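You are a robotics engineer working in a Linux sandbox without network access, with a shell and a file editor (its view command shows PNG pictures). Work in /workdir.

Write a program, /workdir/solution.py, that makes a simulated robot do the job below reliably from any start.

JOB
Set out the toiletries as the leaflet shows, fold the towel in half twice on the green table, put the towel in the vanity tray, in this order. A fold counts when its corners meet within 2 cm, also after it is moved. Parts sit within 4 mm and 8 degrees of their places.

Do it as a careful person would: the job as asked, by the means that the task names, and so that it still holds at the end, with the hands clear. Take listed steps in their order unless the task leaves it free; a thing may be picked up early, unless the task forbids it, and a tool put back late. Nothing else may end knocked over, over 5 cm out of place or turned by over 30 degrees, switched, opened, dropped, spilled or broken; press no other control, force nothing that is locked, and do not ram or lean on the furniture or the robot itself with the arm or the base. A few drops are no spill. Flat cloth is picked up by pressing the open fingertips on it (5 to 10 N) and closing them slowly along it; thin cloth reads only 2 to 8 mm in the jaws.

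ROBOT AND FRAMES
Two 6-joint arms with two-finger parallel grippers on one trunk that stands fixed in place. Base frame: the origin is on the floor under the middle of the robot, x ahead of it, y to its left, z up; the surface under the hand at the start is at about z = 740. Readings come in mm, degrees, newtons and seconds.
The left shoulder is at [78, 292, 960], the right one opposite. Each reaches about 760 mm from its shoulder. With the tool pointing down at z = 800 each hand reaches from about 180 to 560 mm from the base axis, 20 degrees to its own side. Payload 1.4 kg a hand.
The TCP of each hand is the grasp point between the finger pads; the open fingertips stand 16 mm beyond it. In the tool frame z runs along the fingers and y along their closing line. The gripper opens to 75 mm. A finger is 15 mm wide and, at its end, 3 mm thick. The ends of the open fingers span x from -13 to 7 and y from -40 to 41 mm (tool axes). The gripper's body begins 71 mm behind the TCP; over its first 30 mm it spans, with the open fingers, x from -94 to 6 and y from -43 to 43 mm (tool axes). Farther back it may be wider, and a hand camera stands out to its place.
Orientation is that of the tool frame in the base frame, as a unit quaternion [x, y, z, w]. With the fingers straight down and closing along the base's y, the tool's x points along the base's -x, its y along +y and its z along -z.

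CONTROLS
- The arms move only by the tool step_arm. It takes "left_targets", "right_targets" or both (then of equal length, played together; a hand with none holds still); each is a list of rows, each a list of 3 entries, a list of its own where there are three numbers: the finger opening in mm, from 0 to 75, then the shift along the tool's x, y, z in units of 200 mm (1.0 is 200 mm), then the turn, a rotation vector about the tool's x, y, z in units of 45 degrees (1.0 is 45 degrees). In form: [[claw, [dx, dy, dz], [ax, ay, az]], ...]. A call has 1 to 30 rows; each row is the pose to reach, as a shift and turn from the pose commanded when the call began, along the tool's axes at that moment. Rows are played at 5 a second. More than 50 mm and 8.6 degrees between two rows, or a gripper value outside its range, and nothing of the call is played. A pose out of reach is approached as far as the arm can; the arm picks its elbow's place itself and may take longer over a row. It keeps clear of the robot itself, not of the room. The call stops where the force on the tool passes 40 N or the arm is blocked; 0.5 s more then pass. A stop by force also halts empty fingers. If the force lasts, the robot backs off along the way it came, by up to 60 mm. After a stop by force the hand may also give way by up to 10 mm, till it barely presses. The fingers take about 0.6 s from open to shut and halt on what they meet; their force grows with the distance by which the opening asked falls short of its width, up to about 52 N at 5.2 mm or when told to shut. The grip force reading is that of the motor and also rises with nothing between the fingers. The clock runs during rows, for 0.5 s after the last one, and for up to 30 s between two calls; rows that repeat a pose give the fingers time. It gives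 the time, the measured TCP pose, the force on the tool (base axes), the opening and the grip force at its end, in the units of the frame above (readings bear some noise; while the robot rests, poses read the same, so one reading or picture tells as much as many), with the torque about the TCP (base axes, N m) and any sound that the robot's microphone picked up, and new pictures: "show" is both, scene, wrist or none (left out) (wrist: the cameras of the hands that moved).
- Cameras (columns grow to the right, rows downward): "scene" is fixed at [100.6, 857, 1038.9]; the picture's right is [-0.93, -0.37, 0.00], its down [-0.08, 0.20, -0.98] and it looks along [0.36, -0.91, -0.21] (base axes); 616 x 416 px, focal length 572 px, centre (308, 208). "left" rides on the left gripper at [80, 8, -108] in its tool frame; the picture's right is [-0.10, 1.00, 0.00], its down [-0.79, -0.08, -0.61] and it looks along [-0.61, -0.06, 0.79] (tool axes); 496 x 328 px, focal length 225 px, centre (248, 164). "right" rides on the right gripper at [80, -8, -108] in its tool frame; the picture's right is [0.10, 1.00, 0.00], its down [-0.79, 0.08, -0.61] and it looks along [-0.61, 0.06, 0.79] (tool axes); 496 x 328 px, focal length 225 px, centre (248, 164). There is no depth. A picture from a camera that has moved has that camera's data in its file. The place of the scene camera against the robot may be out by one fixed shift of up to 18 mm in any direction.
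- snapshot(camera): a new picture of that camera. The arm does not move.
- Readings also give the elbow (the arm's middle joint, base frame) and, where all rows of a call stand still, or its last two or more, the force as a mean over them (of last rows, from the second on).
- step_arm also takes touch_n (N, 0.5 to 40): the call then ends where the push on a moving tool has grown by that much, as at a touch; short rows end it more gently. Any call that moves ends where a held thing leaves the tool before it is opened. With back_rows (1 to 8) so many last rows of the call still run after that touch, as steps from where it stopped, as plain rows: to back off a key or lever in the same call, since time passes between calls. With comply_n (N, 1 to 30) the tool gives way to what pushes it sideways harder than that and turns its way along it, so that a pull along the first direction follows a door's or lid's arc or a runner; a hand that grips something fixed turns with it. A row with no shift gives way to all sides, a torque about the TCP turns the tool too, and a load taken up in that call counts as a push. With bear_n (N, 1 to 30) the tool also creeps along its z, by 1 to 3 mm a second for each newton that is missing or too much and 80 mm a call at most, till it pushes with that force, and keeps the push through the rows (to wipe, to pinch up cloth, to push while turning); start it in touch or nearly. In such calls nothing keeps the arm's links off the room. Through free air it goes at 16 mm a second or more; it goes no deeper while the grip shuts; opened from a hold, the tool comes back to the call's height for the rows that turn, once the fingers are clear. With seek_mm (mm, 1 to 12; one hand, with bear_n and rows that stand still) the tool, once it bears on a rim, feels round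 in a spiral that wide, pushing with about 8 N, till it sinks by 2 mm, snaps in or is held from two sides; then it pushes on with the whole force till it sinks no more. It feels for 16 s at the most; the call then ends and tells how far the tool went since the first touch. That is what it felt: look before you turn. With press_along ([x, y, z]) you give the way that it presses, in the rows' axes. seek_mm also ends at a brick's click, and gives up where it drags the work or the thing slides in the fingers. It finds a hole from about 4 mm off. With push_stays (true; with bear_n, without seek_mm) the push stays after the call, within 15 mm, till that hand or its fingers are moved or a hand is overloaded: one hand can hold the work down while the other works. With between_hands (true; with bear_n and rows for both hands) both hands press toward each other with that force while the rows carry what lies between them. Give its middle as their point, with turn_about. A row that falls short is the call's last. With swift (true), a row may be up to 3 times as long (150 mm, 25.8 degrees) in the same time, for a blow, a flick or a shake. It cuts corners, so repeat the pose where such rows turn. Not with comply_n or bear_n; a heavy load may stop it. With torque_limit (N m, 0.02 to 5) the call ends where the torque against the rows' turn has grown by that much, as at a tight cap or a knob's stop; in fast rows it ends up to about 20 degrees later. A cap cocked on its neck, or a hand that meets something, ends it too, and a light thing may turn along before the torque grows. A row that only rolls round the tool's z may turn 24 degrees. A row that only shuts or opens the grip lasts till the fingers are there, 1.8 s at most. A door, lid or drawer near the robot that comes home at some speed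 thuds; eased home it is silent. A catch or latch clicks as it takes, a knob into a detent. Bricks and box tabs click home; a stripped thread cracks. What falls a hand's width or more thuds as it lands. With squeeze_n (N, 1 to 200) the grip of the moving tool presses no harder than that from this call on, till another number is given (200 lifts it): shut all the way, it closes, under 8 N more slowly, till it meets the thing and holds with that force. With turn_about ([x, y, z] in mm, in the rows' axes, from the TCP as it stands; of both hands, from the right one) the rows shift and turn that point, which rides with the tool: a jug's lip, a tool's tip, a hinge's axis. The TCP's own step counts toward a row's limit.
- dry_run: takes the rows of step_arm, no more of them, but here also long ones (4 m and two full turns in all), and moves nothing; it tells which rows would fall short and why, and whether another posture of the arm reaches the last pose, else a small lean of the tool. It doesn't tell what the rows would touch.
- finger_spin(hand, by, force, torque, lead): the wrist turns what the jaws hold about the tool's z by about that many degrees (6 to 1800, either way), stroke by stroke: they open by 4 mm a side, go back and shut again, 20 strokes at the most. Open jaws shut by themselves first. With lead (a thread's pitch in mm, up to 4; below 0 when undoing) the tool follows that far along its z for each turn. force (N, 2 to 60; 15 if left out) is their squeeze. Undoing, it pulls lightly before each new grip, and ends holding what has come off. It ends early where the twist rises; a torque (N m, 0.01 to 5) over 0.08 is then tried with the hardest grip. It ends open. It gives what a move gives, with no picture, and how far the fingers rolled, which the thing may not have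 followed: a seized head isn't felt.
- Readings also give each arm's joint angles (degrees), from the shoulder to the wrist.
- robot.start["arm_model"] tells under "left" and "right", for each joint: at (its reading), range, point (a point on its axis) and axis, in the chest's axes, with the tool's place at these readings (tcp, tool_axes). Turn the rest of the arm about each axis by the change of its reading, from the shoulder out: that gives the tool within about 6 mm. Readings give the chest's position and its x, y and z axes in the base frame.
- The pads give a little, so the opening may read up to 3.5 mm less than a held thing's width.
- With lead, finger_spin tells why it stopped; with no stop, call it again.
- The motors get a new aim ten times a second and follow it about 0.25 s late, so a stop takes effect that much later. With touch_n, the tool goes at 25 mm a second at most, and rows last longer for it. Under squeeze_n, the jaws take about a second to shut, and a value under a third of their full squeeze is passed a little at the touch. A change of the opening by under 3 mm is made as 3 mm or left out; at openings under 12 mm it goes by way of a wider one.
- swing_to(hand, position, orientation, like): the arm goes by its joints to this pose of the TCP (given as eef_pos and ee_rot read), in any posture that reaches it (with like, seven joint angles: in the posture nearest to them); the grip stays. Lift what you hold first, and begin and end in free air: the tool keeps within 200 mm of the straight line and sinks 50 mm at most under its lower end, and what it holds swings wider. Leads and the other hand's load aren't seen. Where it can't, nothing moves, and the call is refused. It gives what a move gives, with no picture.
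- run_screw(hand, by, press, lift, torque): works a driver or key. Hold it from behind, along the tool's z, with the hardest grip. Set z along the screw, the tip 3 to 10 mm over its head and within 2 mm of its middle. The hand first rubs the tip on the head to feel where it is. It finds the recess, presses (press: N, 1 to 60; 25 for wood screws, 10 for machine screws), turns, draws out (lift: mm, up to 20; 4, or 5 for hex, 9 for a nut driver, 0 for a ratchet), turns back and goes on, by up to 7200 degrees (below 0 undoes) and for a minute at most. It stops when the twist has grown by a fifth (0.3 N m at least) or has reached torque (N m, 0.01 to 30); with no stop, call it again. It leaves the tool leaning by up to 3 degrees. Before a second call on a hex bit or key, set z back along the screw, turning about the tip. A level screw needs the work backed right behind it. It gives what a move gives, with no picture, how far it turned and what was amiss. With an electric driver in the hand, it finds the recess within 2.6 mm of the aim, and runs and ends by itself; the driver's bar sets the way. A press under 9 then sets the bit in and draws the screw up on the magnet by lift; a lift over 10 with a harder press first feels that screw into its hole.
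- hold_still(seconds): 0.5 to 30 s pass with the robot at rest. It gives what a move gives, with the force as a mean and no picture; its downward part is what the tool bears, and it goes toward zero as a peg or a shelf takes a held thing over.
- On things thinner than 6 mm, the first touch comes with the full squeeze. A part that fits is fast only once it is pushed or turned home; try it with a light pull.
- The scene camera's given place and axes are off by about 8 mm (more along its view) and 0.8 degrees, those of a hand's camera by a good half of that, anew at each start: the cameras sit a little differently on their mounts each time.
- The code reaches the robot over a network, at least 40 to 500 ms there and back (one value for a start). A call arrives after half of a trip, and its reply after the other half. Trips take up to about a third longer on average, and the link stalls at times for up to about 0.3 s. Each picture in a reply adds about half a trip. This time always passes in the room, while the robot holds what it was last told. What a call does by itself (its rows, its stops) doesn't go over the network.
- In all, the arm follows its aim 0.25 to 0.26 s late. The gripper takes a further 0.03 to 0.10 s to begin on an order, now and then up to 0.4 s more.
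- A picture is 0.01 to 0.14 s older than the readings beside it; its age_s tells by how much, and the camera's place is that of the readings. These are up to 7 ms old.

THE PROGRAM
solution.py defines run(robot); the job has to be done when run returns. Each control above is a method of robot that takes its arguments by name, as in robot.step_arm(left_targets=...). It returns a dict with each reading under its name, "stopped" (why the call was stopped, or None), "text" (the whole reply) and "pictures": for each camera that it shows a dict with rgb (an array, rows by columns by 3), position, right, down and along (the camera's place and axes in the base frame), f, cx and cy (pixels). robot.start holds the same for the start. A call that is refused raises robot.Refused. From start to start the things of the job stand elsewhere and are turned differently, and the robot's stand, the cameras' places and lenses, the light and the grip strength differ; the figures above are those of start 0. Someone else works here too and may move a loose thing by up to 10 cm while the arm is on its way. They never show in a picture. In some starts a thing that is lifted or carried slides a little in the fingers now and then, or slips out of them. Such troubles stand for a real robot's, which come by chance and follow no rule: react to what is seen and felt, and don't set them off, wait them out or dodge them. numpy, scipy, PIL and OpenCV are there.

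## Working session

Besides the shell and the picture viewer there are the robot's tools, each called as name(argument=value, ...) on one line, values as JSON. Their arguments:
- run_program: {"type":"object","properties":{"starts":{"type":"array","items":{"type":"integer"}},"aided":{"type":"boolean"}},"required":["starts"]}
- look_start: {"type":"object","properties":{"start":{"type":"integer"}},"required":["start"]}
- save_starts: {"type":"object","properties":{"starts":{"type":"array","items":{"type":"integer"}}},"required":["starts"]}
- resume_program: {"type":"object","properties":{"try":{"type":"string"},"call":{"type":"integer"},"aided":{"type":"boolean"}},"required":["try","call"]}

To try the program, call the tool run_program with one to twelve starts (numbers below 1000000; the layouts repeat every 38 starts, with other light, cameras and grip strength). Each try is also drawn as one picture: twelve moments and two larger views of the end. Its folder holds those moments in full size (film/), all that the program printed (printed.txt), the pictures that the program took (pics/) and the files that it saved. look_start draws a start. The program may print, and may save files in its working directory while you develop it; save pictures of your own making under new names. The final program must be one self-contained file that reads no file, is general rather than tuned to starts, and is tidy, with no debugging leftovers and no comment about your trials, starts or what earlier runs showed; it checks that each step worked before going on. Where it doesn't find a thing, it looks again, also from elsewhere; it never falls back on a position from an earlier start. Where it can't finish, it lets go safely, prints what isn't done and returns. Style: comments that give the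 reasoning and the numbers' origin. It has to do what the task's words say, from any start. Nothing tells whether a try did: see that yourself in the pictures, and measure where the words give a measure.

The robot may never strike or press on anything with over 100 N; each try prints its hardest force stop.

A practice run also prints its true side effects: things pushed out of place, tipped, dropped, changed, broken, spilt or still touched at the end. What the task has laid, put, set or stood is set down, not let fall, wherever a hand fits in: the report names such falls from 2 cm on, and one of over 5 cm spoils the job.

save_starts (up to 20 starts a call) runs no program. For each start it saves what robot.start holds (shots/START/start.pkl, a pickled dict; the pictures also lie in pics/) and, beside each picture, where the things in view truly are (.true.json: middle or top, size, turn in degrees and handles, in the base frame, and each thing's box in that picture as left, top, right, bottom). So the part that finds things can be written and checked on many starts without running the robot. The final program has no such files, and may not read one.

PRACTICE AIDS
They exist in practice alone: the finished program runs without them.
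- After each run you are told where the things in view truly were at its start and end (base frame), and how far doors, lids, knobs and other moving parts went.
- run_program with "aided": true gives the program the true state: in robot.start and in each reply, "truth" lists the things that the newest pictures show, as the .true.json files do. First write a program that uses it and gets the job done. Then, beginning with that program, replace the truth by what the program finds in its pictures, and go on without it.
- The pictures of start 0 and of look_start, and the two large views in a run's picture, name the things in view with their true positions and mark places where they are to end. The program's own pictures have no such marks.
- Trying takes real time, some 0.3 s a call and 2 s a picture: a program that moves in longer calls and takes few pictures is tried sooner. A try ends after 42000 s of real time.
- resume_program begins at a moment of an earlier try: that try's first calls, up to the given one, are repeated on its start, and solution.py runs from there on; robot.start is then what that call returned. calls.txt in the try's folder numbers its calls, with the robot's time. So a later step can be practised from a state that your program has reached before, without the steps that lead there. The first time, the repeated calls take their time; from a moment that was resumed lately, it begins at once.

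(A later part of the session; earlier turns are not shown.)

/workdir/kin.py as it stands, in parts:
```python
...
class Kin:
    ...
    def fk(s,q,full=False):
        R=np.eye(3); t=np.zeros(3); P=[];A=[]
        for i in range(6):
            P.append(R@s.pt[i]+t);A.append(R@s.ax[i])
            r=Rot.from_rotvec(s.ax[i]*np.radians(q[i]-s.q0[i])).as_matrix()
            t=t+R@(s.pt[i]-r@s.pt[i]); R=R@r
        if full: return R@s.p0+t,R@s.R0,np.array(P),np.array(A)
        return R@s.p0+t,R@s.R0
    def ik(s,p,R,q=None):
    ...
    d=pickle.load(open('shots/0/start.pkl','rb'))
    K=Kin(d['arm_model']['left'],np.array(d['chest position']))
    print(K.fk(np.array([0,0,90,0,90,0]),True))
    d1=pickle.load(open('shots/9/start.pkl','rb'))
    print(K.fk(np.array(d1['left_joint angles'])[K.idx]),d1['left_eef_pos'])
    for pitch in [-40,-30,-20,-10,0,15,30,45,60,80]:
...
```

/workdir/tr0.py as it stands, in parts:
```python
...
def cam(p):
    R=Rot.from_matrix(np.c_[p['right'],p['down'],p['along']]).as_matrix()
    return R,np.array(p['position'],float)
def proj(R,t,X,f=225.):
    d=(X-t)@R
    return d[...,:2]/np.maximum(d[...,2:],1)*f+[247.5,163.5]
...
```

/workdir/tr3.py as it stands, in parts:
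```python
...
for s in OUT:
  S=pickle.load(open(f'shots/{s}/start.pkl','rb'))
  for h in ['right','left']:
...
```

```bash
cd /workdir; cat > tr4.py <<'E'
from tr1 import *
from kin import Kin
np.set_printoptions(linewidth=200,suppress=True,precision=2)
OUT=pickle.load(open('tr2.pkl','rb'))
for s in OUT:
  S=pickle.load(open(f'shots/{s}/start.pkl','rb'))
  for h in ['right','left']:
    K=Kin(S['arm_model'][h],np.array(S['chest position']))
    V=[v for v in OUT[s] if v['h']==h]
    F=[];rhs=[];qp=None
    for i,v in enumerate(V):
        q=np.array(v['r'][h+'_joint angles'])[K.idx]
        dq=np.sign(q-qp) if qp is not None else None; qp=q
        if dq is None or v['good'].sum()<100 or np.median(np.abs(v['res']))>0.33: continue
        qc=K.ik(*v['cmd'],q)[0]
        p,R,P,A=K.fk(q,True)
        com=p+R@[-44,0,-100]
        tq=(np.cross(com-P,[0,0,-1.])*A).sum(1)
        J=np.r_[300*A.T,np.cross(A,v['t0']-P).T]*np.pi/180
        e=np.r_[300*Rot.from_matrix(v['R']@v['R0'].T).as_rotvec(),v['t']+v['c']-v['t0']]
        M=np.zeros((6,6));M[:3,:3]=R*300*np.pi/180;M[3:,3:]=R
        f=dict(off=J*3,mr=M[:,:3]*0.5,mt=M[:,3:]*5,base=np.eye(6)[:,3:]*10,dirn=J*dq,err=J*(qc-q),grav=(J*tq/300)[:,1:5],gs=(J*np.sign(tq))[:,3:5])
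        F.append({k:v['L']@x for k,x in f.items()});rhs.append(v['L']@e)
    y=np.concatenate(rhs)
    print(s,h,len(F))
    for ks in [['off','mr','mt'],['off','mr','mt','base'],['off','mr','mt','base','grav'],['off','mr','mt','base','dirn'],['off','mr','mt','base','err'],['off','mr','mt','base','dirn','grav','gs']]:
        A=np.concatenate([np.concatenate([f[k] for k in ks],1) for f in F]); w=np.ones(len(y))
        for it in range(8):
            x=np.linalg.solve(A.T@(A*w[:,None])+np.eye(A.shape[1]),A.T@(w*y)); r=np.linalg.norm((A@x-y).reshape(-1,6),axis=1); w=np.repeat(1/(1+(r/2/np.median(r))**2),6)/4
        o=0;txt=''
        for k in ks:
            n=F[0][k].shape[1]; txt+=f" {k}{x[o:o+n]*dict(off=3,mr=.5,mt=5,base=10).get(k,1)}"; o+=n
        print('   ',np.median(r).round(1),ks[-1],txt if ks[-1] in('gs','dirn') else '')
E
python3 tr4.py
```

```text
0 right 20
    15.2 mt 
    3.5 base 
    2.9 grav 
    1.9 dirn  off[ 0.28  0.03  0.19  4.02  0.57 -0.91] mr[ 0.16 -0.12 -0.01] mt[-0.46 -0.72 -3.71] base[17.1  -0.84 -2.34] dirn[-0.13  0.05  0.05 -0.05 -0.09 -0.01]
    2.4 err 
    1.5 gs  off[ 0.35  0.03  0.02  3.95  0.62 -0.88] mr[ 0.13 -0.18 -0.  ] mt[ 0.22 -1.23 -2.19] base[17.09 -0.55 -0.93] dirn[-0.19  0.04  0.04 -0.04 -0.11 -0.04] grav[0.02 0.15 0.11 0.21] gs[0.11 0.06]
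0 left 21
    8.9 mt 
    7.0 base 
    6.6 grav 
    6.7 dirn  off[-0.58  1.37 -0.32  2.38 -2.44 -1.68] mr[-0.57 -0.28  0.08] mt[ 1.52 -0.14 -2.03] base[11.52  5.28  0.19] dirn[-0.16 -0.05  0.04 -0.   -0.13  0.05]
    6.2 err 
    5.0 gs  off[-0.59 -0.76  1.48  2.21 -2.44 -1.7 ] mr[-0.53 -0.05  0.05] mt[ 1.32  0.41 -2.36] base[13.43  2.86 -4.53] dirn[-0.12 -0.08  0.07  0.03 -0.1   0.03] grav[ 0.75 -1.2   1.23  0.4 ] gs[ 0.25 -0.07]
8 right 21
    9.3 mt 
    4.0 base 
    3.9 grav 
    4.1 dirn  off[-0.43  0.    0.77 -2.6  -1.73 -4.73] mr[ 0.21 -0.28 -0.07] mt[ 6.96 -3.32 -7.5 ] base[-7.08 -0.79  3.98] dirn[-0.11  0.01  0.02  0.01 -0.12  0.03]
    4.1 err 
    3.6 gs  off[-0.34 -0.48  1.55 -2.86 -1.72 -4.61] mr[ 0.29 -0.22 -0.08] mt[ 6.45 -2.32 -7.93] base[-6.32 -1.3   3.8 ] dirn[-0.11  0.02  0.03  0.03 -0.13  0.01] grav[ 0.22 -0.5   0.69 -0.79] gs[0.08 0.06]
8 left 21
    7.7 mt 
    5.0 base 
    4.7 grav 
    3.3 dirn  off[ 0.28  0.58 -0.45 -1.98  1.41 -1.61] mr[-0.64 -0.34  0.02] mt[-5.37  1.06  2.48] base[-10.25  -2.7    0.62] dirn[-0.15 -0.03 -0.06 -0.08 -0.07  0.01]
    3.2 err 
    2.7 gs  off[ 0.28 -0.74  0.75 -1.78  1.43 -1.62] mr[-0.61 -0.27  0.02] mt[-5.5   1.16  1.37] base[-8.3  -4.48 -2.16] dirn[-0.14 -0.04 -0.04 -0.06 -0.05 -0.  ] grav[ 0.49 -0.7   0.46  0.29] gs[-0.2   0.01]
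6 right 21
    4.8 mt 
    2.5 base 
    2.4 grav 
    2.5 dirn  off[-0.35  0.05  0.16 -0.96 -1.19 -0.55] mr[ 0.37 -0.34 -0.13] mt[ 2.68  4.69 -8.57] base[-3.54 -1.71 -0.63] dirn[-0.1   0.01 -0.   -0.01 -0.05 -0.02]
    2.4 err 
    2.5 gs  off[-0.33 -0.65  0.41 -1.06 -1.18 -0.53] mr[ 0.31 -0.33 -0.13] mt[ 2.87  4.38 -6.27] base[-2.82 -1.74  1.16] dirn[-0.1   0.    0.01  0.01 -0.05 -0.05] grav[0.31 0.04 0.87 0.47] gs[0.02 0.05]
6 left 21
    6.5 mt 
    5.6 base 
    5.5 grav 
    4.9 dirn  off[ 0.29  0.81  0.37 -1.95 -0.29 -1.82] mr[-0.69  0.17  0.08] mt[ 2.15 -1.09 -4.72] base[-2.55  5.84  5.71] dirn[-0.12 -0.03 -0.01 -0.04 -0.07 -0.02]
    4.3 err 
    4.5 gs  off[ 0.34  0.04  0.29 -1.68 -0.25 -1.76] mr[-0.71  0.18  0.08] mt[ 1.8  -1.27 -2.33] base[-2.36  6.    5.47] dirn[-0.11 -0.05 -0.02 -0.04 -0.07 -0.06] grav[0.24 0.25 0.64 0.77] gs[-0.19  0.02]
```

```bash
cd /workdir; cat > tip0.py <<'E'
from tr1 import *
from kin import Kin
np.set_printoptions(linewidth=200,suppress=True,precision=2)
def tips(g,h):
    out=[]
    for cx,cy in ([(187,143),(309,133)] if h=='left' else [(187,133),(309,143)]):
        w=g[cy-25:cy+35,cx-30:cx+30]
        big=cv2.resize(w,None,fx=4,fy=4,interpolation=cv2.INTER_LINEAR)
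        th=(np.percentile(w,4)+np.median(w))/2
        lab,n=ndi.label(big<th); k=np.bincount(lab[-1],minlength=2)[1:].argmax()+1
        ys,xs=np.nonzero(lab==k); top=ys.min()
        out.append([cx-30+(xs[ys<top+10].mean()+.5)/4-.5,cy-25+top/4-.5])
    return np.array(out)
M=Image.new('RGB',(1984,656))
for s in [0,8,6]:
    L=pickle.load(open(f'runs/007_start{s}/log.pkl','rb')); S=L[0][1]
    for h in ['right','left']:
        V=[l for l in L if l[0]=='view' and l[1]==h]
        g=np.mean([v[5]['pictures'][h]['rgb'].max(2) for v in V],0).astype(np.float32)
        T=tips(g,h)
        R0,t0=cam(S['pictures'][h]); Rt=np.array(S['arm_model'][h]['tool_axes']).T; tc=Rt.T@(t0-S[h+'_eef_pos']); Rc=Rt.T@R0
        d=np.c_[(T-[247.5,163.5])/225,[1,1]]@Rc.T
        k=np.linalg.lstsq(np.c_[-d[0],d[1]],[0,78.5,0],rcond=None)[0]
        print(s,h,T.ravel(),'mid in tool',tc+(d[0]*k[0]+d[1]*k[1])/2,tc)
        if s==8: M.paste(Image.fromarray(np.clip(g*2,0,255).astype(np.uint8)).resize((992,656),Image.LANCZOS),(992*(h=='right'),0))
        K=Kin(S['arm_model'][h],np.array(S['chest position']))
        Q=np.array([np.array(v[4][h+'_joint angles'])[K.idx] for v in V]); E=Q-np.array([K.ik(v[2],v[3],q)[0] for v,q in zip(V,Q)])
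    for j in range(2):
        St=[l for l in L if l[0]=='step'][60*j:60*j+60]
        K=Kin(S['arm_model']['right'],np.array(S['chest position']))
        E=np.array([np.array(l[4]['right_joint angles'])[K.idx]-K.ik(l[2],l[3])[0] for l in St]); print('   deadband',E.min(0),E.max(0))
M.save('v/a.png')
print(Rc)
E
python3 tip0.py
```

```text
0 right [190.11 128.75 312.8  139.5 ] mid in tool [ 7.11  1.58 16.11] [  79.42   -8.81 -108.37]
0 left [182.07 148.25 306.47 138.  ] mid in tool [ 4.3  -1.56 12.54] [  80.16    8.44 -106.83]
   deadband [-0.3  -0.91 -0.41 -0.93 -0.49 -0.56] [0.31 0.79 1.08 0.54 0.39 0.36]
   deadband [-0.36 -0.89 -0.92 -0.63 -0.53 -0.5 ] [0.25 1.23 0.91 1.08 0.35 0.26]
8 right [195.6  134.5  310.83 144.25] mid in tool [-0.6   3.72 21.8 ] [  79.24   -8.58 -108.43]
8 left [175.94 140.25 307.75 129.25] mid in tool [12.82 -2.41  8.76] [  80.41    8.27 -106.82]
   deadband [-0.31 -0.75 -0.77 -0.66 -0.41 -0.38] [0.31 0.77 0.88 0.61 0.49 0.53]
   deadband [-0.32 -1.04 -0.8  -0.91 -0.38 -0.31] [0.41 0.95 1.28 0.78 0.57 0.51]
6 right [183.09 128.5  302.55 139.5 ] mid in tool [ 4.49 -3.92 20.  ] [  79.32   -8.9  -108.19]
6 left [185.73 143.5  306.42 132.5 ] mid in tool [ 4.45 -0.44 18.11] [  80.05    8.47 -106.98]
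   deadband [-0.38 -0.56 -0.93 -0.32 -0.5  -0.61] [0.31 0.98 0.66 0.78 0.4  0.46]
   deadband [-0.32 -0.85 -1.   -0.68 -0.53 -0.41] [0.28 1.23 0.85 1.05 0.4  0.41]
[[-0.1  -0.79 -0.61]
 [ 1.   -0.08 -0.06]
 [-0.   -0.61  0.79]]
```

View /workdir/v/a.png

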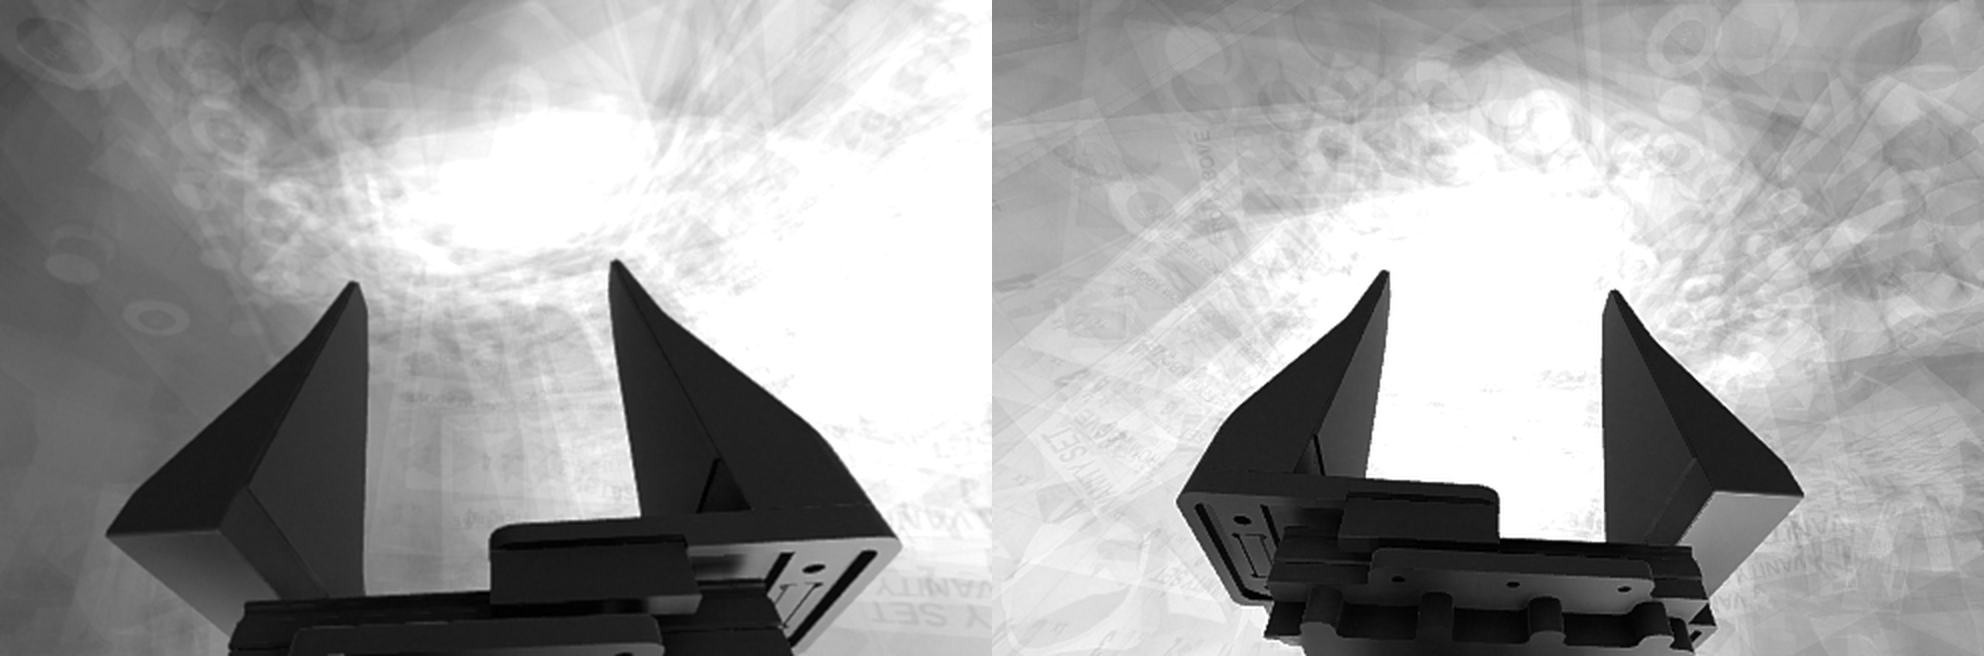

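```bash
cd /workdir; cat > tip1.py <<'E'
exec(open('tip0.py').read().split('M=Image')[0])
M=Image.new('RGB',(1984,656))
for h in ['left','right']:
    A=[];G=[];TC=[];RC=[]
    for s in range(40):
        S=pickle.load(open(f'shots/{s}/start.pkl','rb'))
        g=S['pictures'][h]['rgb'].max(2).astype(np.float32); G.append(g)
        T=tips(g,h)
        R0,t0=cam(S['pictures'][h]); Rt=np.array(S['arm_model'][h]['tool_axes']).T; tc=Rt.T@(t0-S[h+'_eef_pos']); Rc=Rt.T@R0
        d=np.c_[(T-[247.5,163.5])/225,[1,1]]@Rc.T
        k=np.linalg.lstsq(np.c_[-d[0],d[1]],[0,78.5,0],rcond=None)
        TC.append(tc);RC.append(Rc)
        if k[1][0]<4: A.append(tc+(d[0]*k[0][0]+d[1]*k[0][1])/2)
    A=np.array(A);print(h,len(A),np.median(A,0),A.mean(0),A.std(0),np.mean(TC,0),np.std(TC,0),np.std(RC,0).max().round(4))
    im=cv2.resize(np.clip(np.median(G,0)*2,0,255).astype(np.uint8),None,fx=2,fy=2,interpolation=cv2.INTER_CUBIC); im=np.dstack([im]*3)
    for sg in (-1,1):
        F=np.array([[7,0,15],[7,3,15],[-3,0,16],[-3,3,16],[-13,0,8],[5,0,-62],[5,22,-62],[-72,0,-62],[-72,22,-62],[5,11,-25]],float); F[:,1]=sg*(F[:,1]+37.5)
        uv=proj(np.mean(RC,0),np.mean(TC,0),F)
        for i,p in enumerate(uv): cv2.circle(im,(int(p[0]*2+1),int(p[1]*2+1)),3,(255,0,0),-1); cv2.putText(im,str(i),(int(p[0]*2+4),int(p[1]*2)),0,0.5,(255,0,0))
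    M.paste(Image.fromarray(im),(992*(h=='right'),0))
M2=Image.new('RGB',(1984,656+620));M2.paste(M,(0,0))
M2.paste(Image.open('shots/4/pics/000_scene.png').crop((290,0,490,190)).point(lambda v:min(255,v*3)).resize((660,620),Image.LANCZOS),(0,656))
M2.paste(Image.open('shots/6/pics/000_scene.png').crop((290,0,490,190)).point(lambda v:min(255,v*2.5)).resize((660,620),Image.LANCZOS),(660,656))
M2.paste(Image.open('shots/3/pics/000_scene.png').crop((280,40,580,330)).point(lambda v:min(255,v*2.5)).resize((660,620),Image.LANCZOS),(1320,656))
M2.save('v/a.png')
E
python3 tip1.py
```

```text
left 30 [ 8.64  0.82 12.65] [ 8.15  1.19 12.95] [3.55 4.04 4.19] [  80.29    8.32 -106.88] [0.16 0.15 0.15] 0.001
right 28 [ 6.48 -0.41 14.61] [ 6.98 -0.69 14.49] [6.15 4.39 7.03] [  79.4    -8.75 -108.36] [0.23 0.13 0.19] 0.0009
```

View /workdir/v/a.png

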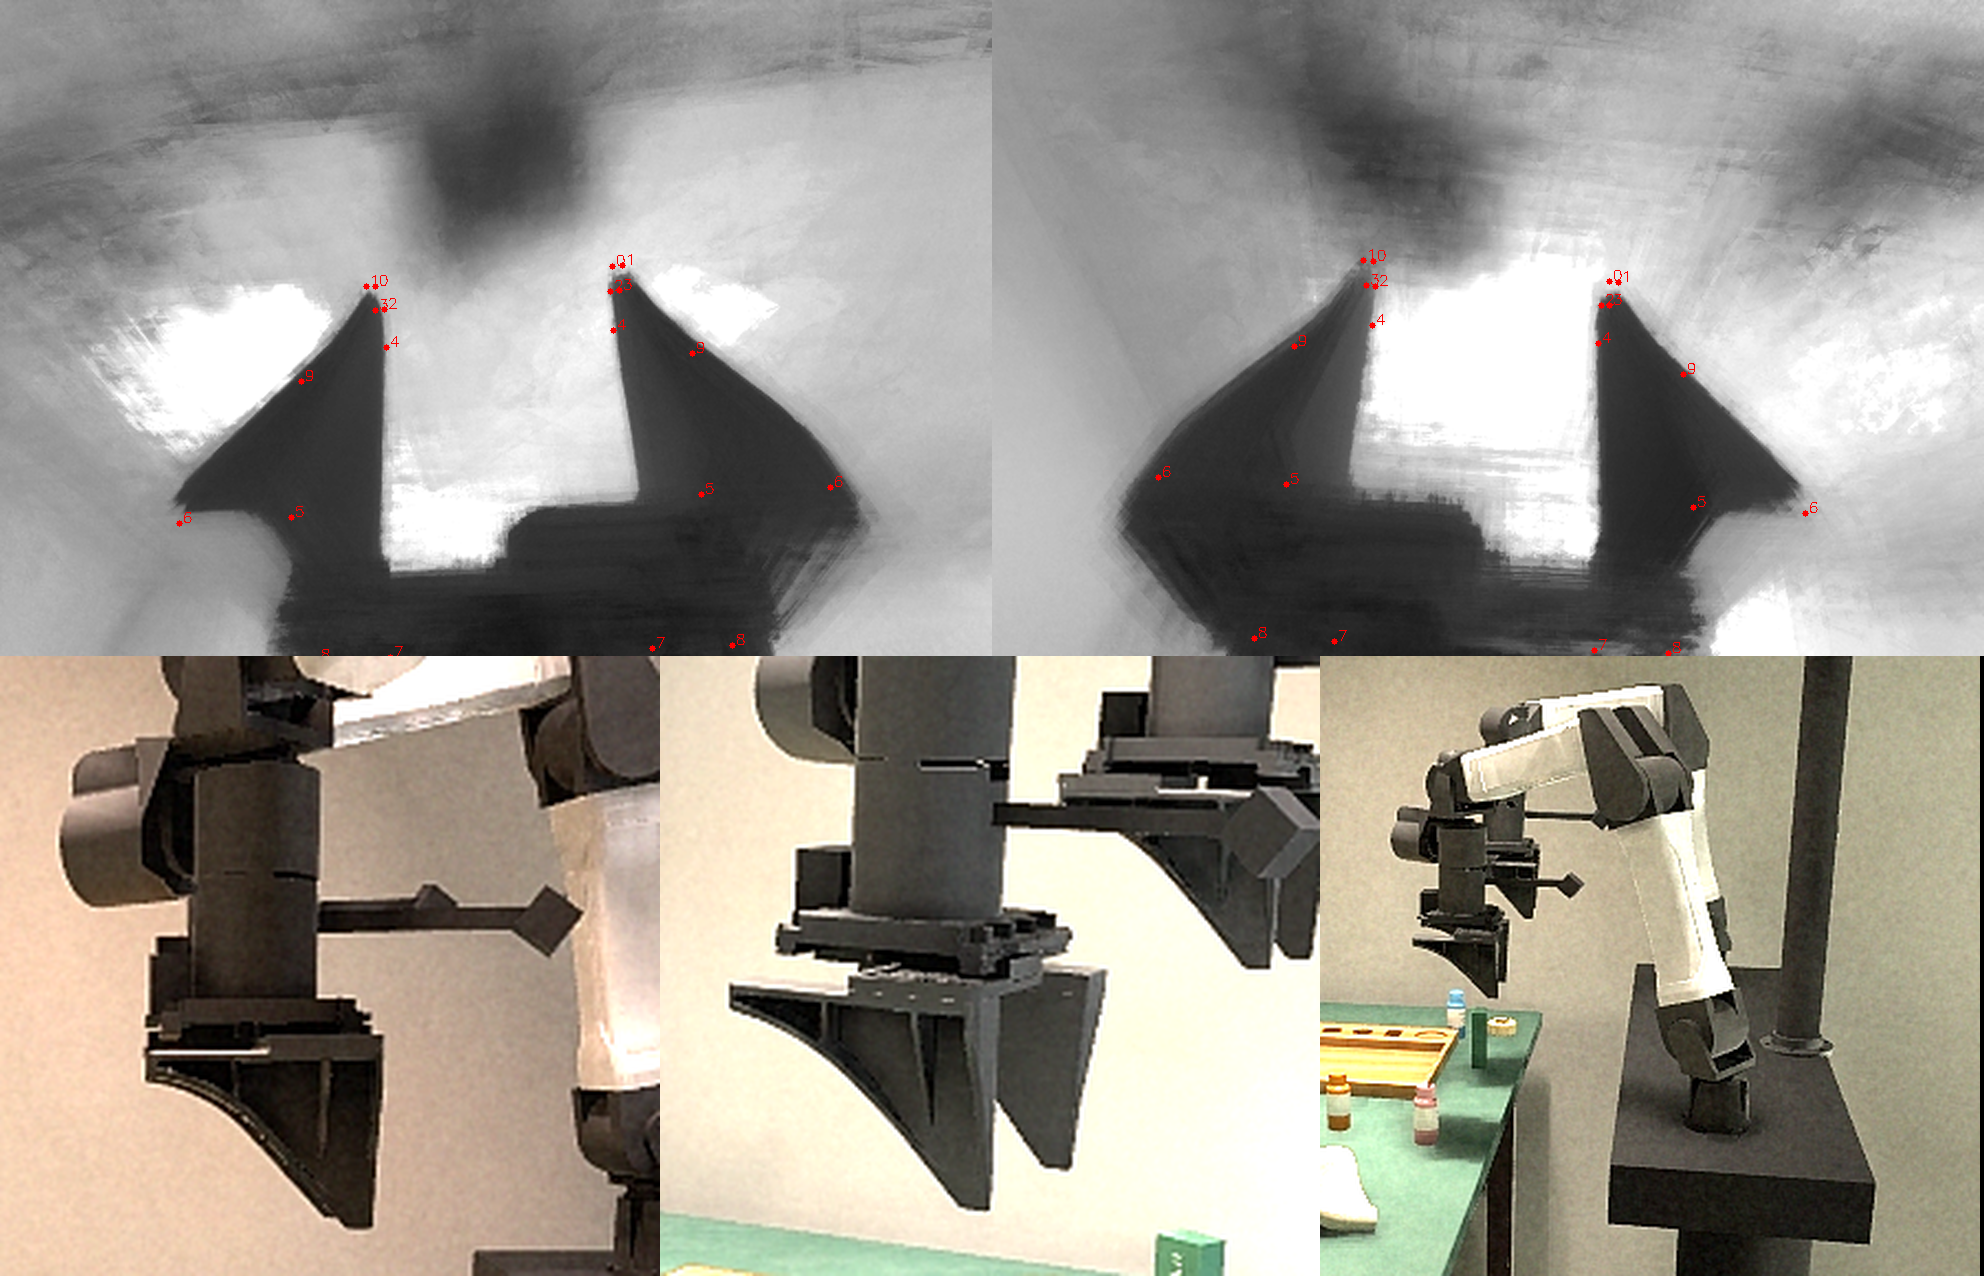

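```bash
cd /workdir; cat > col0.py <<'E'
from tr1 import *
import json
np.set_printoptions(linewidth=200,suppress=True,precision=2)
M=Image.new('RGB',(1984,1312))
for k,s in enumerate([2,3,4,9,11,14,17,19,22,25,26,28,30,33,34,36]):
    h=['left','right'][k%2] if s not in(19,34) else 'left'
    M.paste(Image.open(f'shots/{s}/pics/000_{h}.png'),(k%4*496,k//4*328))
M.save('v/a.png')
T=[]
for s in range(40):
  S=pickle.load(open(f'shots/{s}/start.pkl','rb'))
  for h in ['left','right']:
    f=cv2.GaussianBlur(S['pictures'][h]['rgb'].astype(np.float32),(0,0),1)+2
    a=np.log(f[...,0]/f[...,1]); b=np.log(f[...,1]/f[...,2]); g=(a<-0.12)&(f[...,1]>45)
    fin=f[290:,150:350].reshape(-1,3)
    T.append([np.median(a[g]),np.median(b[g]),np.median(f[...,1][g]),a[g].std(),b[g].std(),g.mean(),np.median(fin[:,1])])
T=np.array(T);print(np.percentile(T,[0,5,50,95,100],axis=0))
print(json.load(open('shots/3/pics/000_left.true.json'))['things'][0])
E
python3 col0.py
```

```text
[[  nan   nan   nan   nan   nan  0.    9.06]
 [  nan   nan   nan   nan   nan  0.14 13.44]
 [  nan   nan   nan   nan   nan  0.34 22.57]
 [  nan   nan   nan   nan   nan  0.43 30.34]
 [  nan   nan   nan   nan   nan  0.5  38.38]]
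{'name': 'lotion bottle', 'centre': [403.0, 119.0, 779.0], 'size': [30.0, 30.0, 78.0], 'yaw': -58.0, 'tilt': 0, 'foot_top_z': [740.0, 818.0], 'box': [262, 109, 285, 152]}
numpy/_core/fromnumeric.py:3860: RuntimeWarning: Mean of empty slice.
  return _methods._mean(a, axis=axis, dtype=dtype,
numpy/_core/_methods.py:144: RuntimeWarning: invalid value encountered in divide
  ret = ret.dtype.type(ret / rcount)
numpy/_core/_methods.py:222: RuntimeWarning: Degrees of freedom <= 0 for slice
  ret = _var(a, axis=axis, dtype=dtype, out=out, ddof=ddof,
numpy/_core/_methods.py:180: RuntimeWarning: invalid value encountered in divide
  arrmean = um.true_divide(arrmean, div, out=arrmean,
numpy/_core/_methods.py:214: RuntimeWarning: invalid value encountered in divide
  ret = ret.dtype.type(ret / rcount)
```

View /workdir/v/a.png

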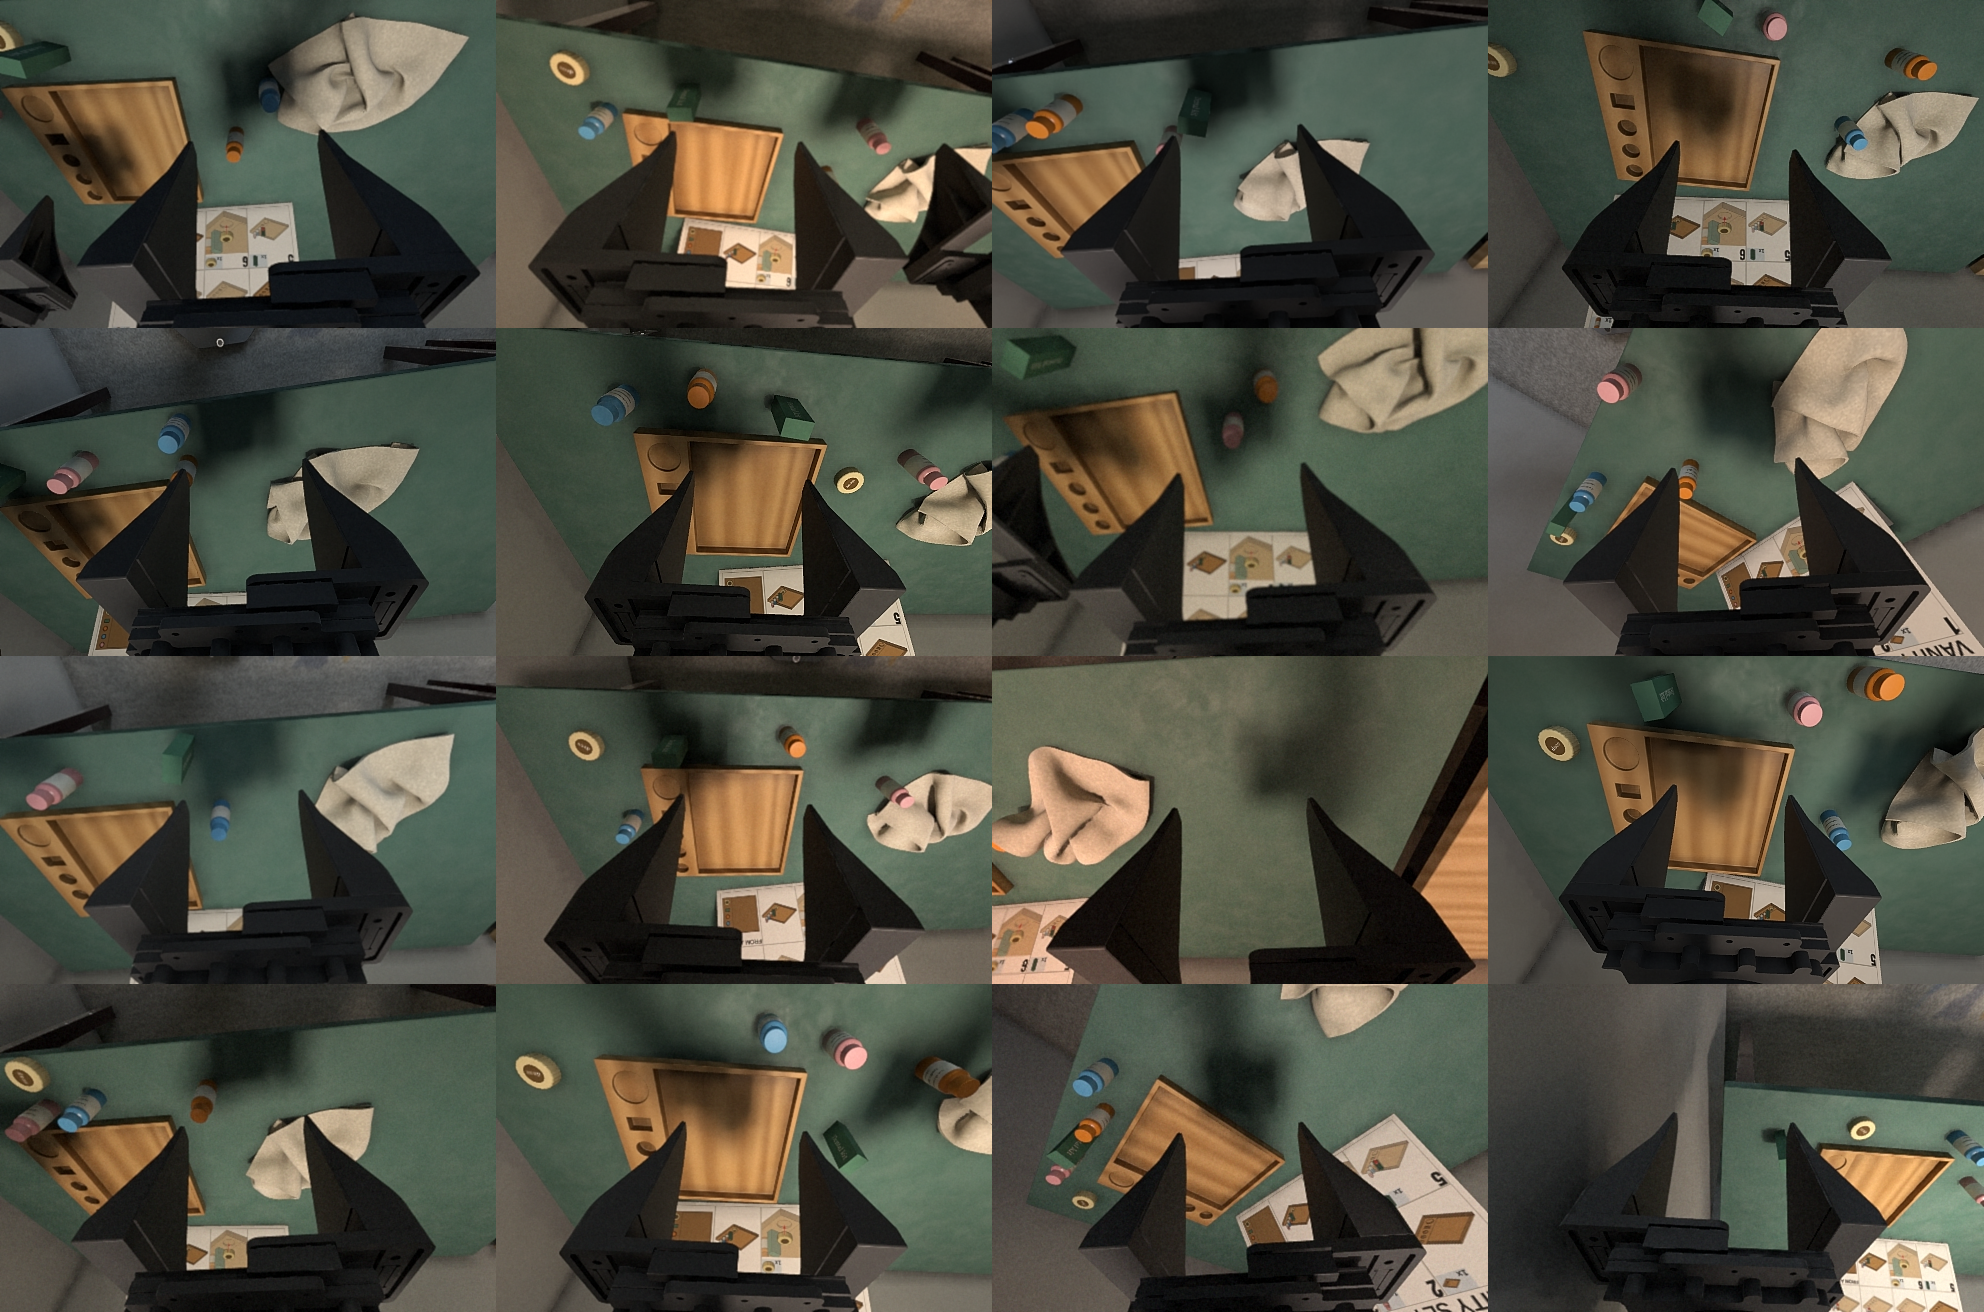

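```bash
cd /workdir; cat > col1.py <<'E'
from tr1 import *
import json
np.set_printoptions(linewidth=200,suppress=True,precision=2)
def chroma(rgb):
    f=np.log(cv2.GaussianBlur(rgb.astype(np.float32),(0,0),0.8)+3)
    a=f[...,0]-f[...,1]; b=f[...,2]-f[...,1]
    g=(a+b<-0.2)&(a<0.03)&(b>-0.45)&(f[...,1]>np.log(45))
    return a,b,np.exp(f[...,1]),g
for s in [0,8]:
    L=pickle.load(open(f'runs/007_start{s}/log.pkl','rb'))
    for h in ['right','left']:
        T=[]
        for v in [l for l in L if l[0]=='view' and l[1]==h]:
            a,b,G,g=chroma(v[5]['pictures'][h]['rgb']); T.append([np.median(x[g]) for x in (a,b,G)])
        print(np.mean(T,0),np.std(T,0))
T=[];C={}
plot=np.zeros((900,1200,3),np.uint8)
for s in range(40):
  S=pickle.load(open(f'shots/{s}/start.pkl','rb'))
  for h in ['left','right']:
    rgb=S['pictures'][h]['rgb']
    a,b,G,g=chroma(rgb); t=[np.median(x[g]) for x in (a,b,G)]; T.append(t+[g.mean()])
    a-=t[0];b-=t[1]
    flat=(cv2.morphologyEx(a,cv2.MORPH_GRADIENT,np.ones((3,3)))<0.08)&(rgb.max(2)>40)
    m=np.zeros(a.shape,bool)
    for th in json.load(open(f'shots/{s}/pics/000_{h}.true.json'))['things']:
        if 'box' in th: x0,y0,x1,y1=th['box']; m[y0:y1,x0:x1]=1
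    m&=flat
    x=np.clip((a[m]+1)*400,0,1199).astype(int);y=np.clip((0.8-b[m])*400,0,899).astype(int)
    plot[y,x]=np.clip(rgb[m]*1.4,0,255)
for v in np.arange(-1,2,0.2):
    cv2.line(plot,(int((v+1)*400),0),(int((v+1)*400),900),(60,60,60)); cv2.putText(plot,f'{v:.1f}',(int((v+1)*400),12),0,0.4,(255,255,255))
for v in np.arange(-1.4,0.8,0.2):
    cv2.line(plot,(0,int((0.8-v)*400)),(1200,int((0.8-v)*400)),(60,60,60)); cv2.putText(plot,f'{v:.1f}',(0,int((0.8-v)*400)),0,0.4,(255,255,255))
Image.fromarray(plot).save('v/a.png')
print(np.percentile(T,[0,5,50,95,100],axis=0))
E
python3 col1.py
```

```text
[ -0.21  -0.12 110.08] [0.01 0.   8.74]
[-0.22 -0.19 98.26] [0.   0.   6.92]
[-0.18 -0.2  97.08] [0.01 0.   8.01]
[-0.2  -0.16 85.07] [0.01 0.   6.95]
[[ -0.29  -0.23  66.7    0.07]
 [ -0.24  -0.22  74.36   0.23]
 [ -0.19  -0.17  94.02   0.36]
 [ -0.14  -0.12 116.72   0.46]
 [ -0.03  -0.09 133.65   0.52]]
```

View /workdir/v/a.png

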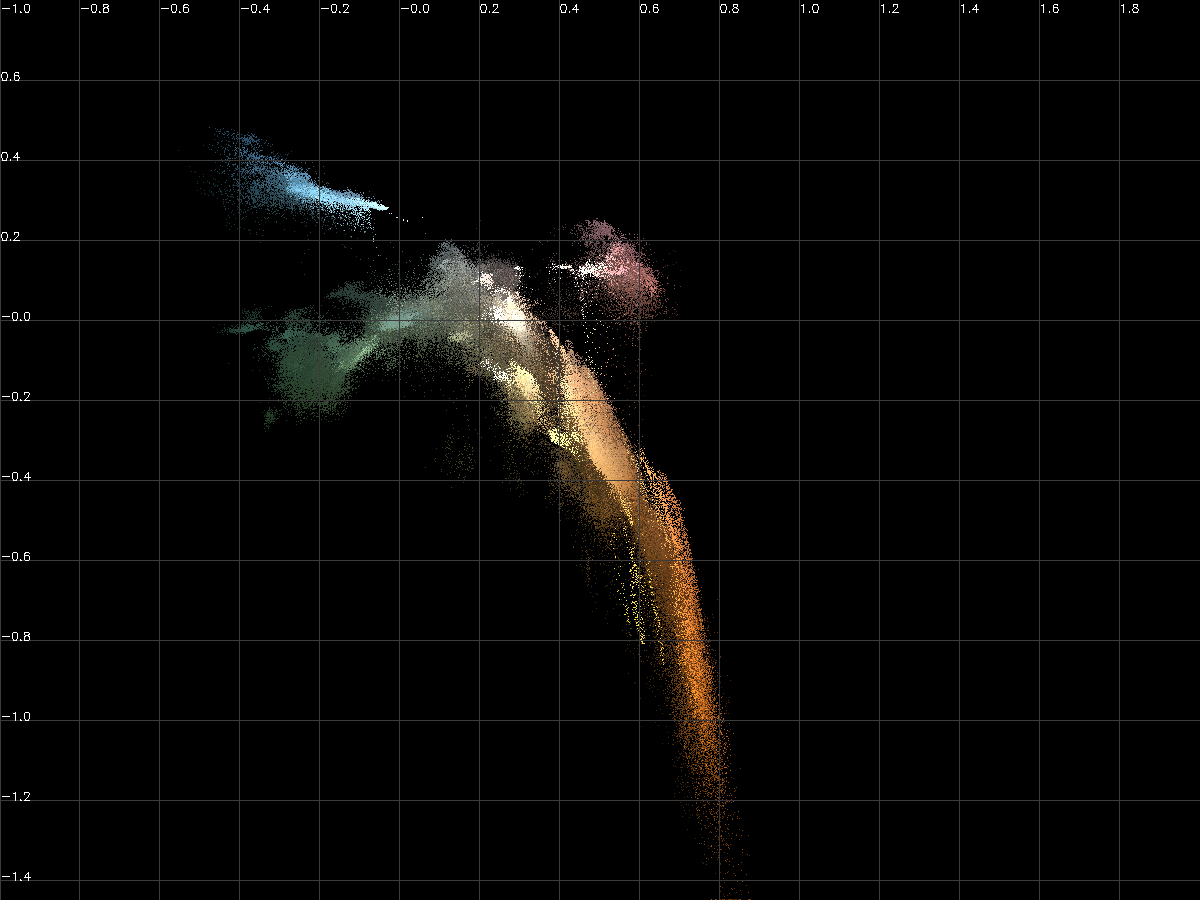

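```bash
mkdir -p /workdir/src /workdir/exp; cd /workdir; cat > src/00_head.py <<'E'
"""Set out the toiletries, fold the towel twice and lay it in the vanity tray.

Lengths are in mm and angles in degrees, in the base frame unless said otherwise.
"""
import cv2
import numpy as np
from scipy import ndimage
from scipy.optimize import least_squares
from scipy.spatial.transform import Rotation

TABLE_Z = 740.0
UP = np.array([0.0, 0.0, 1.0])
OPEN = 75.0
TIP = 16.0  # the fingertips stand this far beyond the TCP


class Failure(Exception):
    """A step did not work."""


# ---------------------------------------------------------------- geometry

def turn(degrees):
    """Rotation matrices for rotation vectors."""
    return Rotation.from_rotvec(np.radians(degrees)).as_matrix()


def turn_of(matrix):
    """Rotation vectors for rotation matrices."""
    return np.degrees(Rotation.from_matrix(matrix).as_rotvec())


def tool(yaw, pitch=0.0, roll=0.0):
    """Tool axes. With no pitch the fingers point down and the camera looks
    toward `yaw`; pitch swings the fingertips out that way."""
    angles = np.stack(np.broadcast_arrays(yaw, -np.asarray(pitch), roll), -1)
    return Rotation.from_euler("ZYX", angles, degrees=True).as_matrix() @ np.diag([-1.0, 1.0, -1.0])


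def heading(yaw):
    """Level unit vectors."""
    yaw = np.radians(yaw)
    return np.stack([np.cos(yaw), np.sin(yaw), 0 * yaw], -1)


def bearing(v):
    return np.degrees(np.arctan2(v[..., 1], v[..., 0]))


def wrap(angle, period=360.0):
    return (angle + period / 2) % period - period / 2


def norm(v):
    return np.linalg.norm(v, axis=-1)


def unit(v):
    return v / (norm(v)[..., None] + 1e-9)


def at(xy, z):
    """The given points, moved to height z."""
    xy = np.asarray(xy, float)[..., :2]
    return np.concatenate([xy, np.broadcast_to(z, xy.shape[:-1])[..., None]], -1)


def grid(*axes):
    return np.stack(np.meshgrid(*axes, indexing="ij"), -1)


def apply(R, v):
    """R @ v for stacks of matrices and vectors."""
    return np.einsum("...ij,...j->...i", R, v)


E
cat > src/10_arm.py <<'E'
# ---------------------------------------------------------------- the arms

# A joint trails its command by this much, as friction holds it against its soft drive.
DRAG = np.array([0.28, 0.7, 0.65, 0.65, 0.42, 0.38])
# Half the play between motor and link. Gravity takes it up in the three pitch joints.
PLAY = np.array([0.12, 0.0, 0.0, 0.0, 0.08, 0.0])
# Hand drawn in before its own shoulder, fingers down, high over the table.
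PARKED = np.array([0.0, 2.0, 98.0, 80.0, 90.0, 0.0])
# The corners of the open fingertips that stand highest in a hand picture (tool axes).
TIP_MARKS = np.array([[7.0, -39.25, 14.0], [7.0, 39.25, 14.0]])


class Arm:
    """Kinematics of one arm, as read and as calibrated, and its present state."""

    def __init__(self, name, start):
        model, picture = start["arm_model"][name], start["pictures"][name]
        chest, axes = np.array(start["chest position"]), np.array(start["chest axes"])
        self.name = name
        self.joints = [i for i, axis in enumerate(model["axis"]) if np.any(axis)]
        self.q0 = np.array(model["at"])[self.joints]
        self.low, self.high = np.array(model["range"])[self.joints].T
        self.points = np.array(model["point"])[self.joints] @ axes + chest
        self.axes = unit(np.array(model["axis"])[self.joints] @ axes)
        self.p0 = np.array(model["tcp"]) @ axes + chest
        self.R0 = turn(turn_of((np.array(model["tool_axes"]) @ axes).T))
        self.eye = self.R0.T @ (picture["position"] - self.p0)
        self.eye_axes = self.R0.T @ camera_axes(picture)
        self.base = self.points[0]
        # Joint offsets (6), shift of the whole arm (3), the camera's turn (3) and shift (3) on its mount.
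        self.errors = np.zeros(15)
        self.q = self.q0.copy()
        self.command = self.q0.copy()
        self.slack = np.zeros(6)
        self.gap = self.opening = OPEN  # as asked and as read
        self.force = np.zeros(3)
        self.white = table_colour(picture["rgb"])

    def chain(self, q):
        """TCP, tool axes, joint points and joint axes for rows of joint angles."""
        q = np.atleast_2d(q)
        R, t, points, axes = np.tile(np.eye(3), (len(q), 1, 1)), 0.0, [], []
        for i in range(6):
            points.append(R @ self.points[i] + t)
            axes.append(R @ self.axes[i])
            R = R @ turn(np.outer(q[:, i] - self.q0[i], self.axes[i]))
            t = points[i] - R @ self.points[i]
        return R @ self.p0 + t, R @ self.R0, np.stack(points, 1), np.stack(axes, 1)

    def jacobian(self, q):
        """Shift of the TCP and turn of the tool per degree of each joint."""
        p, _, points, axes = self.chain(q)
        return np.concatenate([np.radians(np.cross(axes, p[:, None] - points)), axes], 2).transpose(0, 2, 1)

    def pose(self, q=None):
        """Where the hand truly is at these motor angles (by default, now)."""
        q = self.q + self.slack if q is None else q
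        links = q + self.errors[:6]
        links[..., 1] += 0.25 * np.sin(np.radians(q[..., 1]))  # the arm bends as it leans out
        p, R = self.chain(links)[:2]
        p = p + self.errors[6:9]
        return (p, R) if q.ndim > 1 else (p[0], R[0])

    def mount(self):
        """The camera's true place and axes in the tool frame."""
        return self.eye + self.errors[12:], turn(self.errors[9:12]) @ self.eye_axes

    def camera(self, p, R):
        eye, axes = self.mount()
        return p + R @ eye, R @ axes

    def solve(self, p, R, seed=None, margin=2.0):
        """Motor angles that truly bring the hand to the poses, and whether they do."""
        single = np.ndim(p) == 1 and np.ndim(R) == 2
        n = max(len(np.atleast_2d(p)), R.size // 9)
        p, R = np.broadcast_to(p, (n, 3)), np.broadcast_to(R, (n, 3, 3))
        if seed is None:
            seed = np.tile([0.0, 25.0, 80.0, 50.0, 90.0, 0.0], (n, 1))
            azimuth = bearing(p + R @ [-44.0, 0.0, -167.0] - self.base)  # of the wrist's middle
            seed[:, 0] = self.axes[0, 2] * azimuth
            seed[:, 5] = self.axes[0, 2] * wrap(azimuth + 90 - bearing(R[:, :, 1]))
        q = np.array(np.broadcast_to(seed, (n, 6)))
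        weight = np.array([1, 1, 1, 3, 3, 3])  # a degree counts as 3 mm
        for _ in range(16):
            now_p, now_R = self.pose(q)
            miss = np.c_[p - now_p, turn_of(R @ now_R.transpose(0, 2, 1))] * weight
            if np.abs(miss).max() < 0.01:
                break
            J = self.jacobian(q + self.errors[:6]) * weight[:, None]
            Jt = J.transpose(0, 2, 1)
            step = np.linalg.solve(Jt @ J + 0.02 * np.eye(6), Jt @ miss[..., None])[..., 0]
            step /= np.maximum(1, np.abs(step).max(1, keepdims=True) / 25)
            q = np.clip(q + step, self.low + margin, self.high - margin)
            q[:, 2] = np.maximum(q[:, 2], 20 + margin)  # the elbow is straight at 14 degrees
        reached = norm(miss) < 0.5
        return (q[0], reached[0]) if single else (q, reached)

    def read(self, reply):
        """Take over a reply. Joints are read to 0.1 degrees, a millimetre at the
        hand; the finer reading of the TCP sharpens them."""
        q = np.array(reply[self.name + "_joint angles"])[self.joints]
        J = self.jacobian(q)[0, :3]
        miss = reply[self.name + "_eef_pos"] - self.chain(q)[0][0]
        self.follow(q + np.linalg.solve(J.T @ J + 10 * np.eye(6), J.T @ miss))
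        self.opening = reply[self.name + "_finger_gap"]
        self.force = np.array(reply[self.name + "_wrist_force"])

    def follow(self, q):
        self.slack = np.clip(self.slack - (q - self.q), -PLAY, PLAY)
        self.q = q


def hand_balls(gap):
    """Balls (x, y, z, radius in tool axes) that fill out the fingers, the gripper and its camera."""
    finger = [(0, 2, 10, 6), (0, 4, -5, 7), (-14, 4, -5, 7), (-3, 7, -24, 11), (-26, 7, -24, 11),
              (-8, 11, -50, 16), (-40, 10, -52, 16), (-78, 8, -62, 16)]
    balls = [(x, side * (gap / 2 + y), z, r) for x, y, z, r in finger for side in (-1, 1)]
    balls += [(x, y, -84, 22) for x in (-16, -44, -74) for y in (-24, 24)]
    balls += [(-44, 0, -130, 38), (-44, 0, -185, 38), (-100, 0, -185, 48),
              (10, 0, -120, 10), (35, 0, -120, 10), (60, 0, -120, 10), (88, 0, -118, 22)]
    return np.array(balls, float)


class Body:
    """Moves the arms and takes their pictures."""

    def __init__(self, robot):
        self.robot = robot
        self.left, self.right = self.arms = [Arm(name, robot.start) for name in ("left", "right")]

    def call(self, control, **arguments):
        reply = getattr(self.robot, control)(**arguments)
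        for arm in self.arms:
            arm.read(reply)
        return reply

    def anchor(self, arm):
        """Rows count from the commanded pose, which no reading gives. Command the present pose
        outright, so that it is known from here on."""
        p, R = self.chain_pose(arm)
        like = np.zeros(7)
        like[arm.joints] = arm.command = arm.q.copy()
        try:
            self.call("swing_to", hand=arm.name, position=p.tolist(),
                      orientation=Rotation.from_matrix(R).as_quat().tolist(), like=like.tolist())
        except self.robot.Refused as refusal:  #dbg
            note("anchor refused", refusal)  #dbg
        except self.robot.Refused:
            pass  # the reading is then the best guess

    @staticmethod
    def chain_pose(arm):
        p, R = arm.chain(arm.q)[:2]
        return p[0], R[0]

    def play(self, tracks, **options):
        """Send rows of commanded joint angles and openings, {arm: (angles, gaps)}."""
        count = max(len(angles) for angles, _ in tracks.values())
        for first in range(0, count, 30):
            targets = {}
            for arm, (angles, gaps) in tracks.items():
                gaps = np.broadcast_to(gaps, count)[first:first + 30]
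                angles = angles[first:first + 30]
                p, R = arm.chain(np.r_[[arm.command], angles])[:2]
                shifts, turns = (p[1:] - p[0]) @ R[0] / 200, turn_of(R[0].T @ R[1:]) / 45
                targets[arm.name + "_targets"] = [[float(np.clip(g, 0, OPEN)), s.tolist(), t.tolist()]
                                                  for g, s, t in zip(gaps, shifts, turns)]
            reply = self.call("step_arm", **targets, **options)
            for arm, (angles, _) in tracks.items():
                arm.command, arm.gap = angles[:first + 30][-1], targets[arm.name + "_targets"][-1][0]
            if reply["stopped"]:
                note("STOPPED", reply["stopped"])  #dbg
                for arm in tracks:
                    self.anchor(arm)
                raise Failure("a move was stopped: " + str(reply["stopped"]))

    def track(self, tracks, **options):
        """Lead the joints along rows of angles, commanding each ahead by its drag."""
        commands = {}
        for arm, (angles, gaps) in tracks.items():
            lead, leads = np.clip(arm.command - arm.q, -DRAG, DRAG), []
            for q in angles:
                lead = np.clip(lead + 12 * (q - arm.q), -DRAG, DRAG)
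                leads.append(lead)
                arm.follow(q)
            commands[arm] = (angles + leads, gaps)
        self.play(commands, **options)

    def move_all(self, paths, speed=150.0, **options):
        """Move hands together in straight lines through {arm: [(p, R) or (p, R, gap), ...]}."""
        knots, spans = {}, 1e-3
        for arm, path in paths.items():
            p, R = (np.array([now] + [knot[i] for knot in path]) for i, now in enumerate(arm.pose()))
            gaps = [arm.gap]
            for knot in path:
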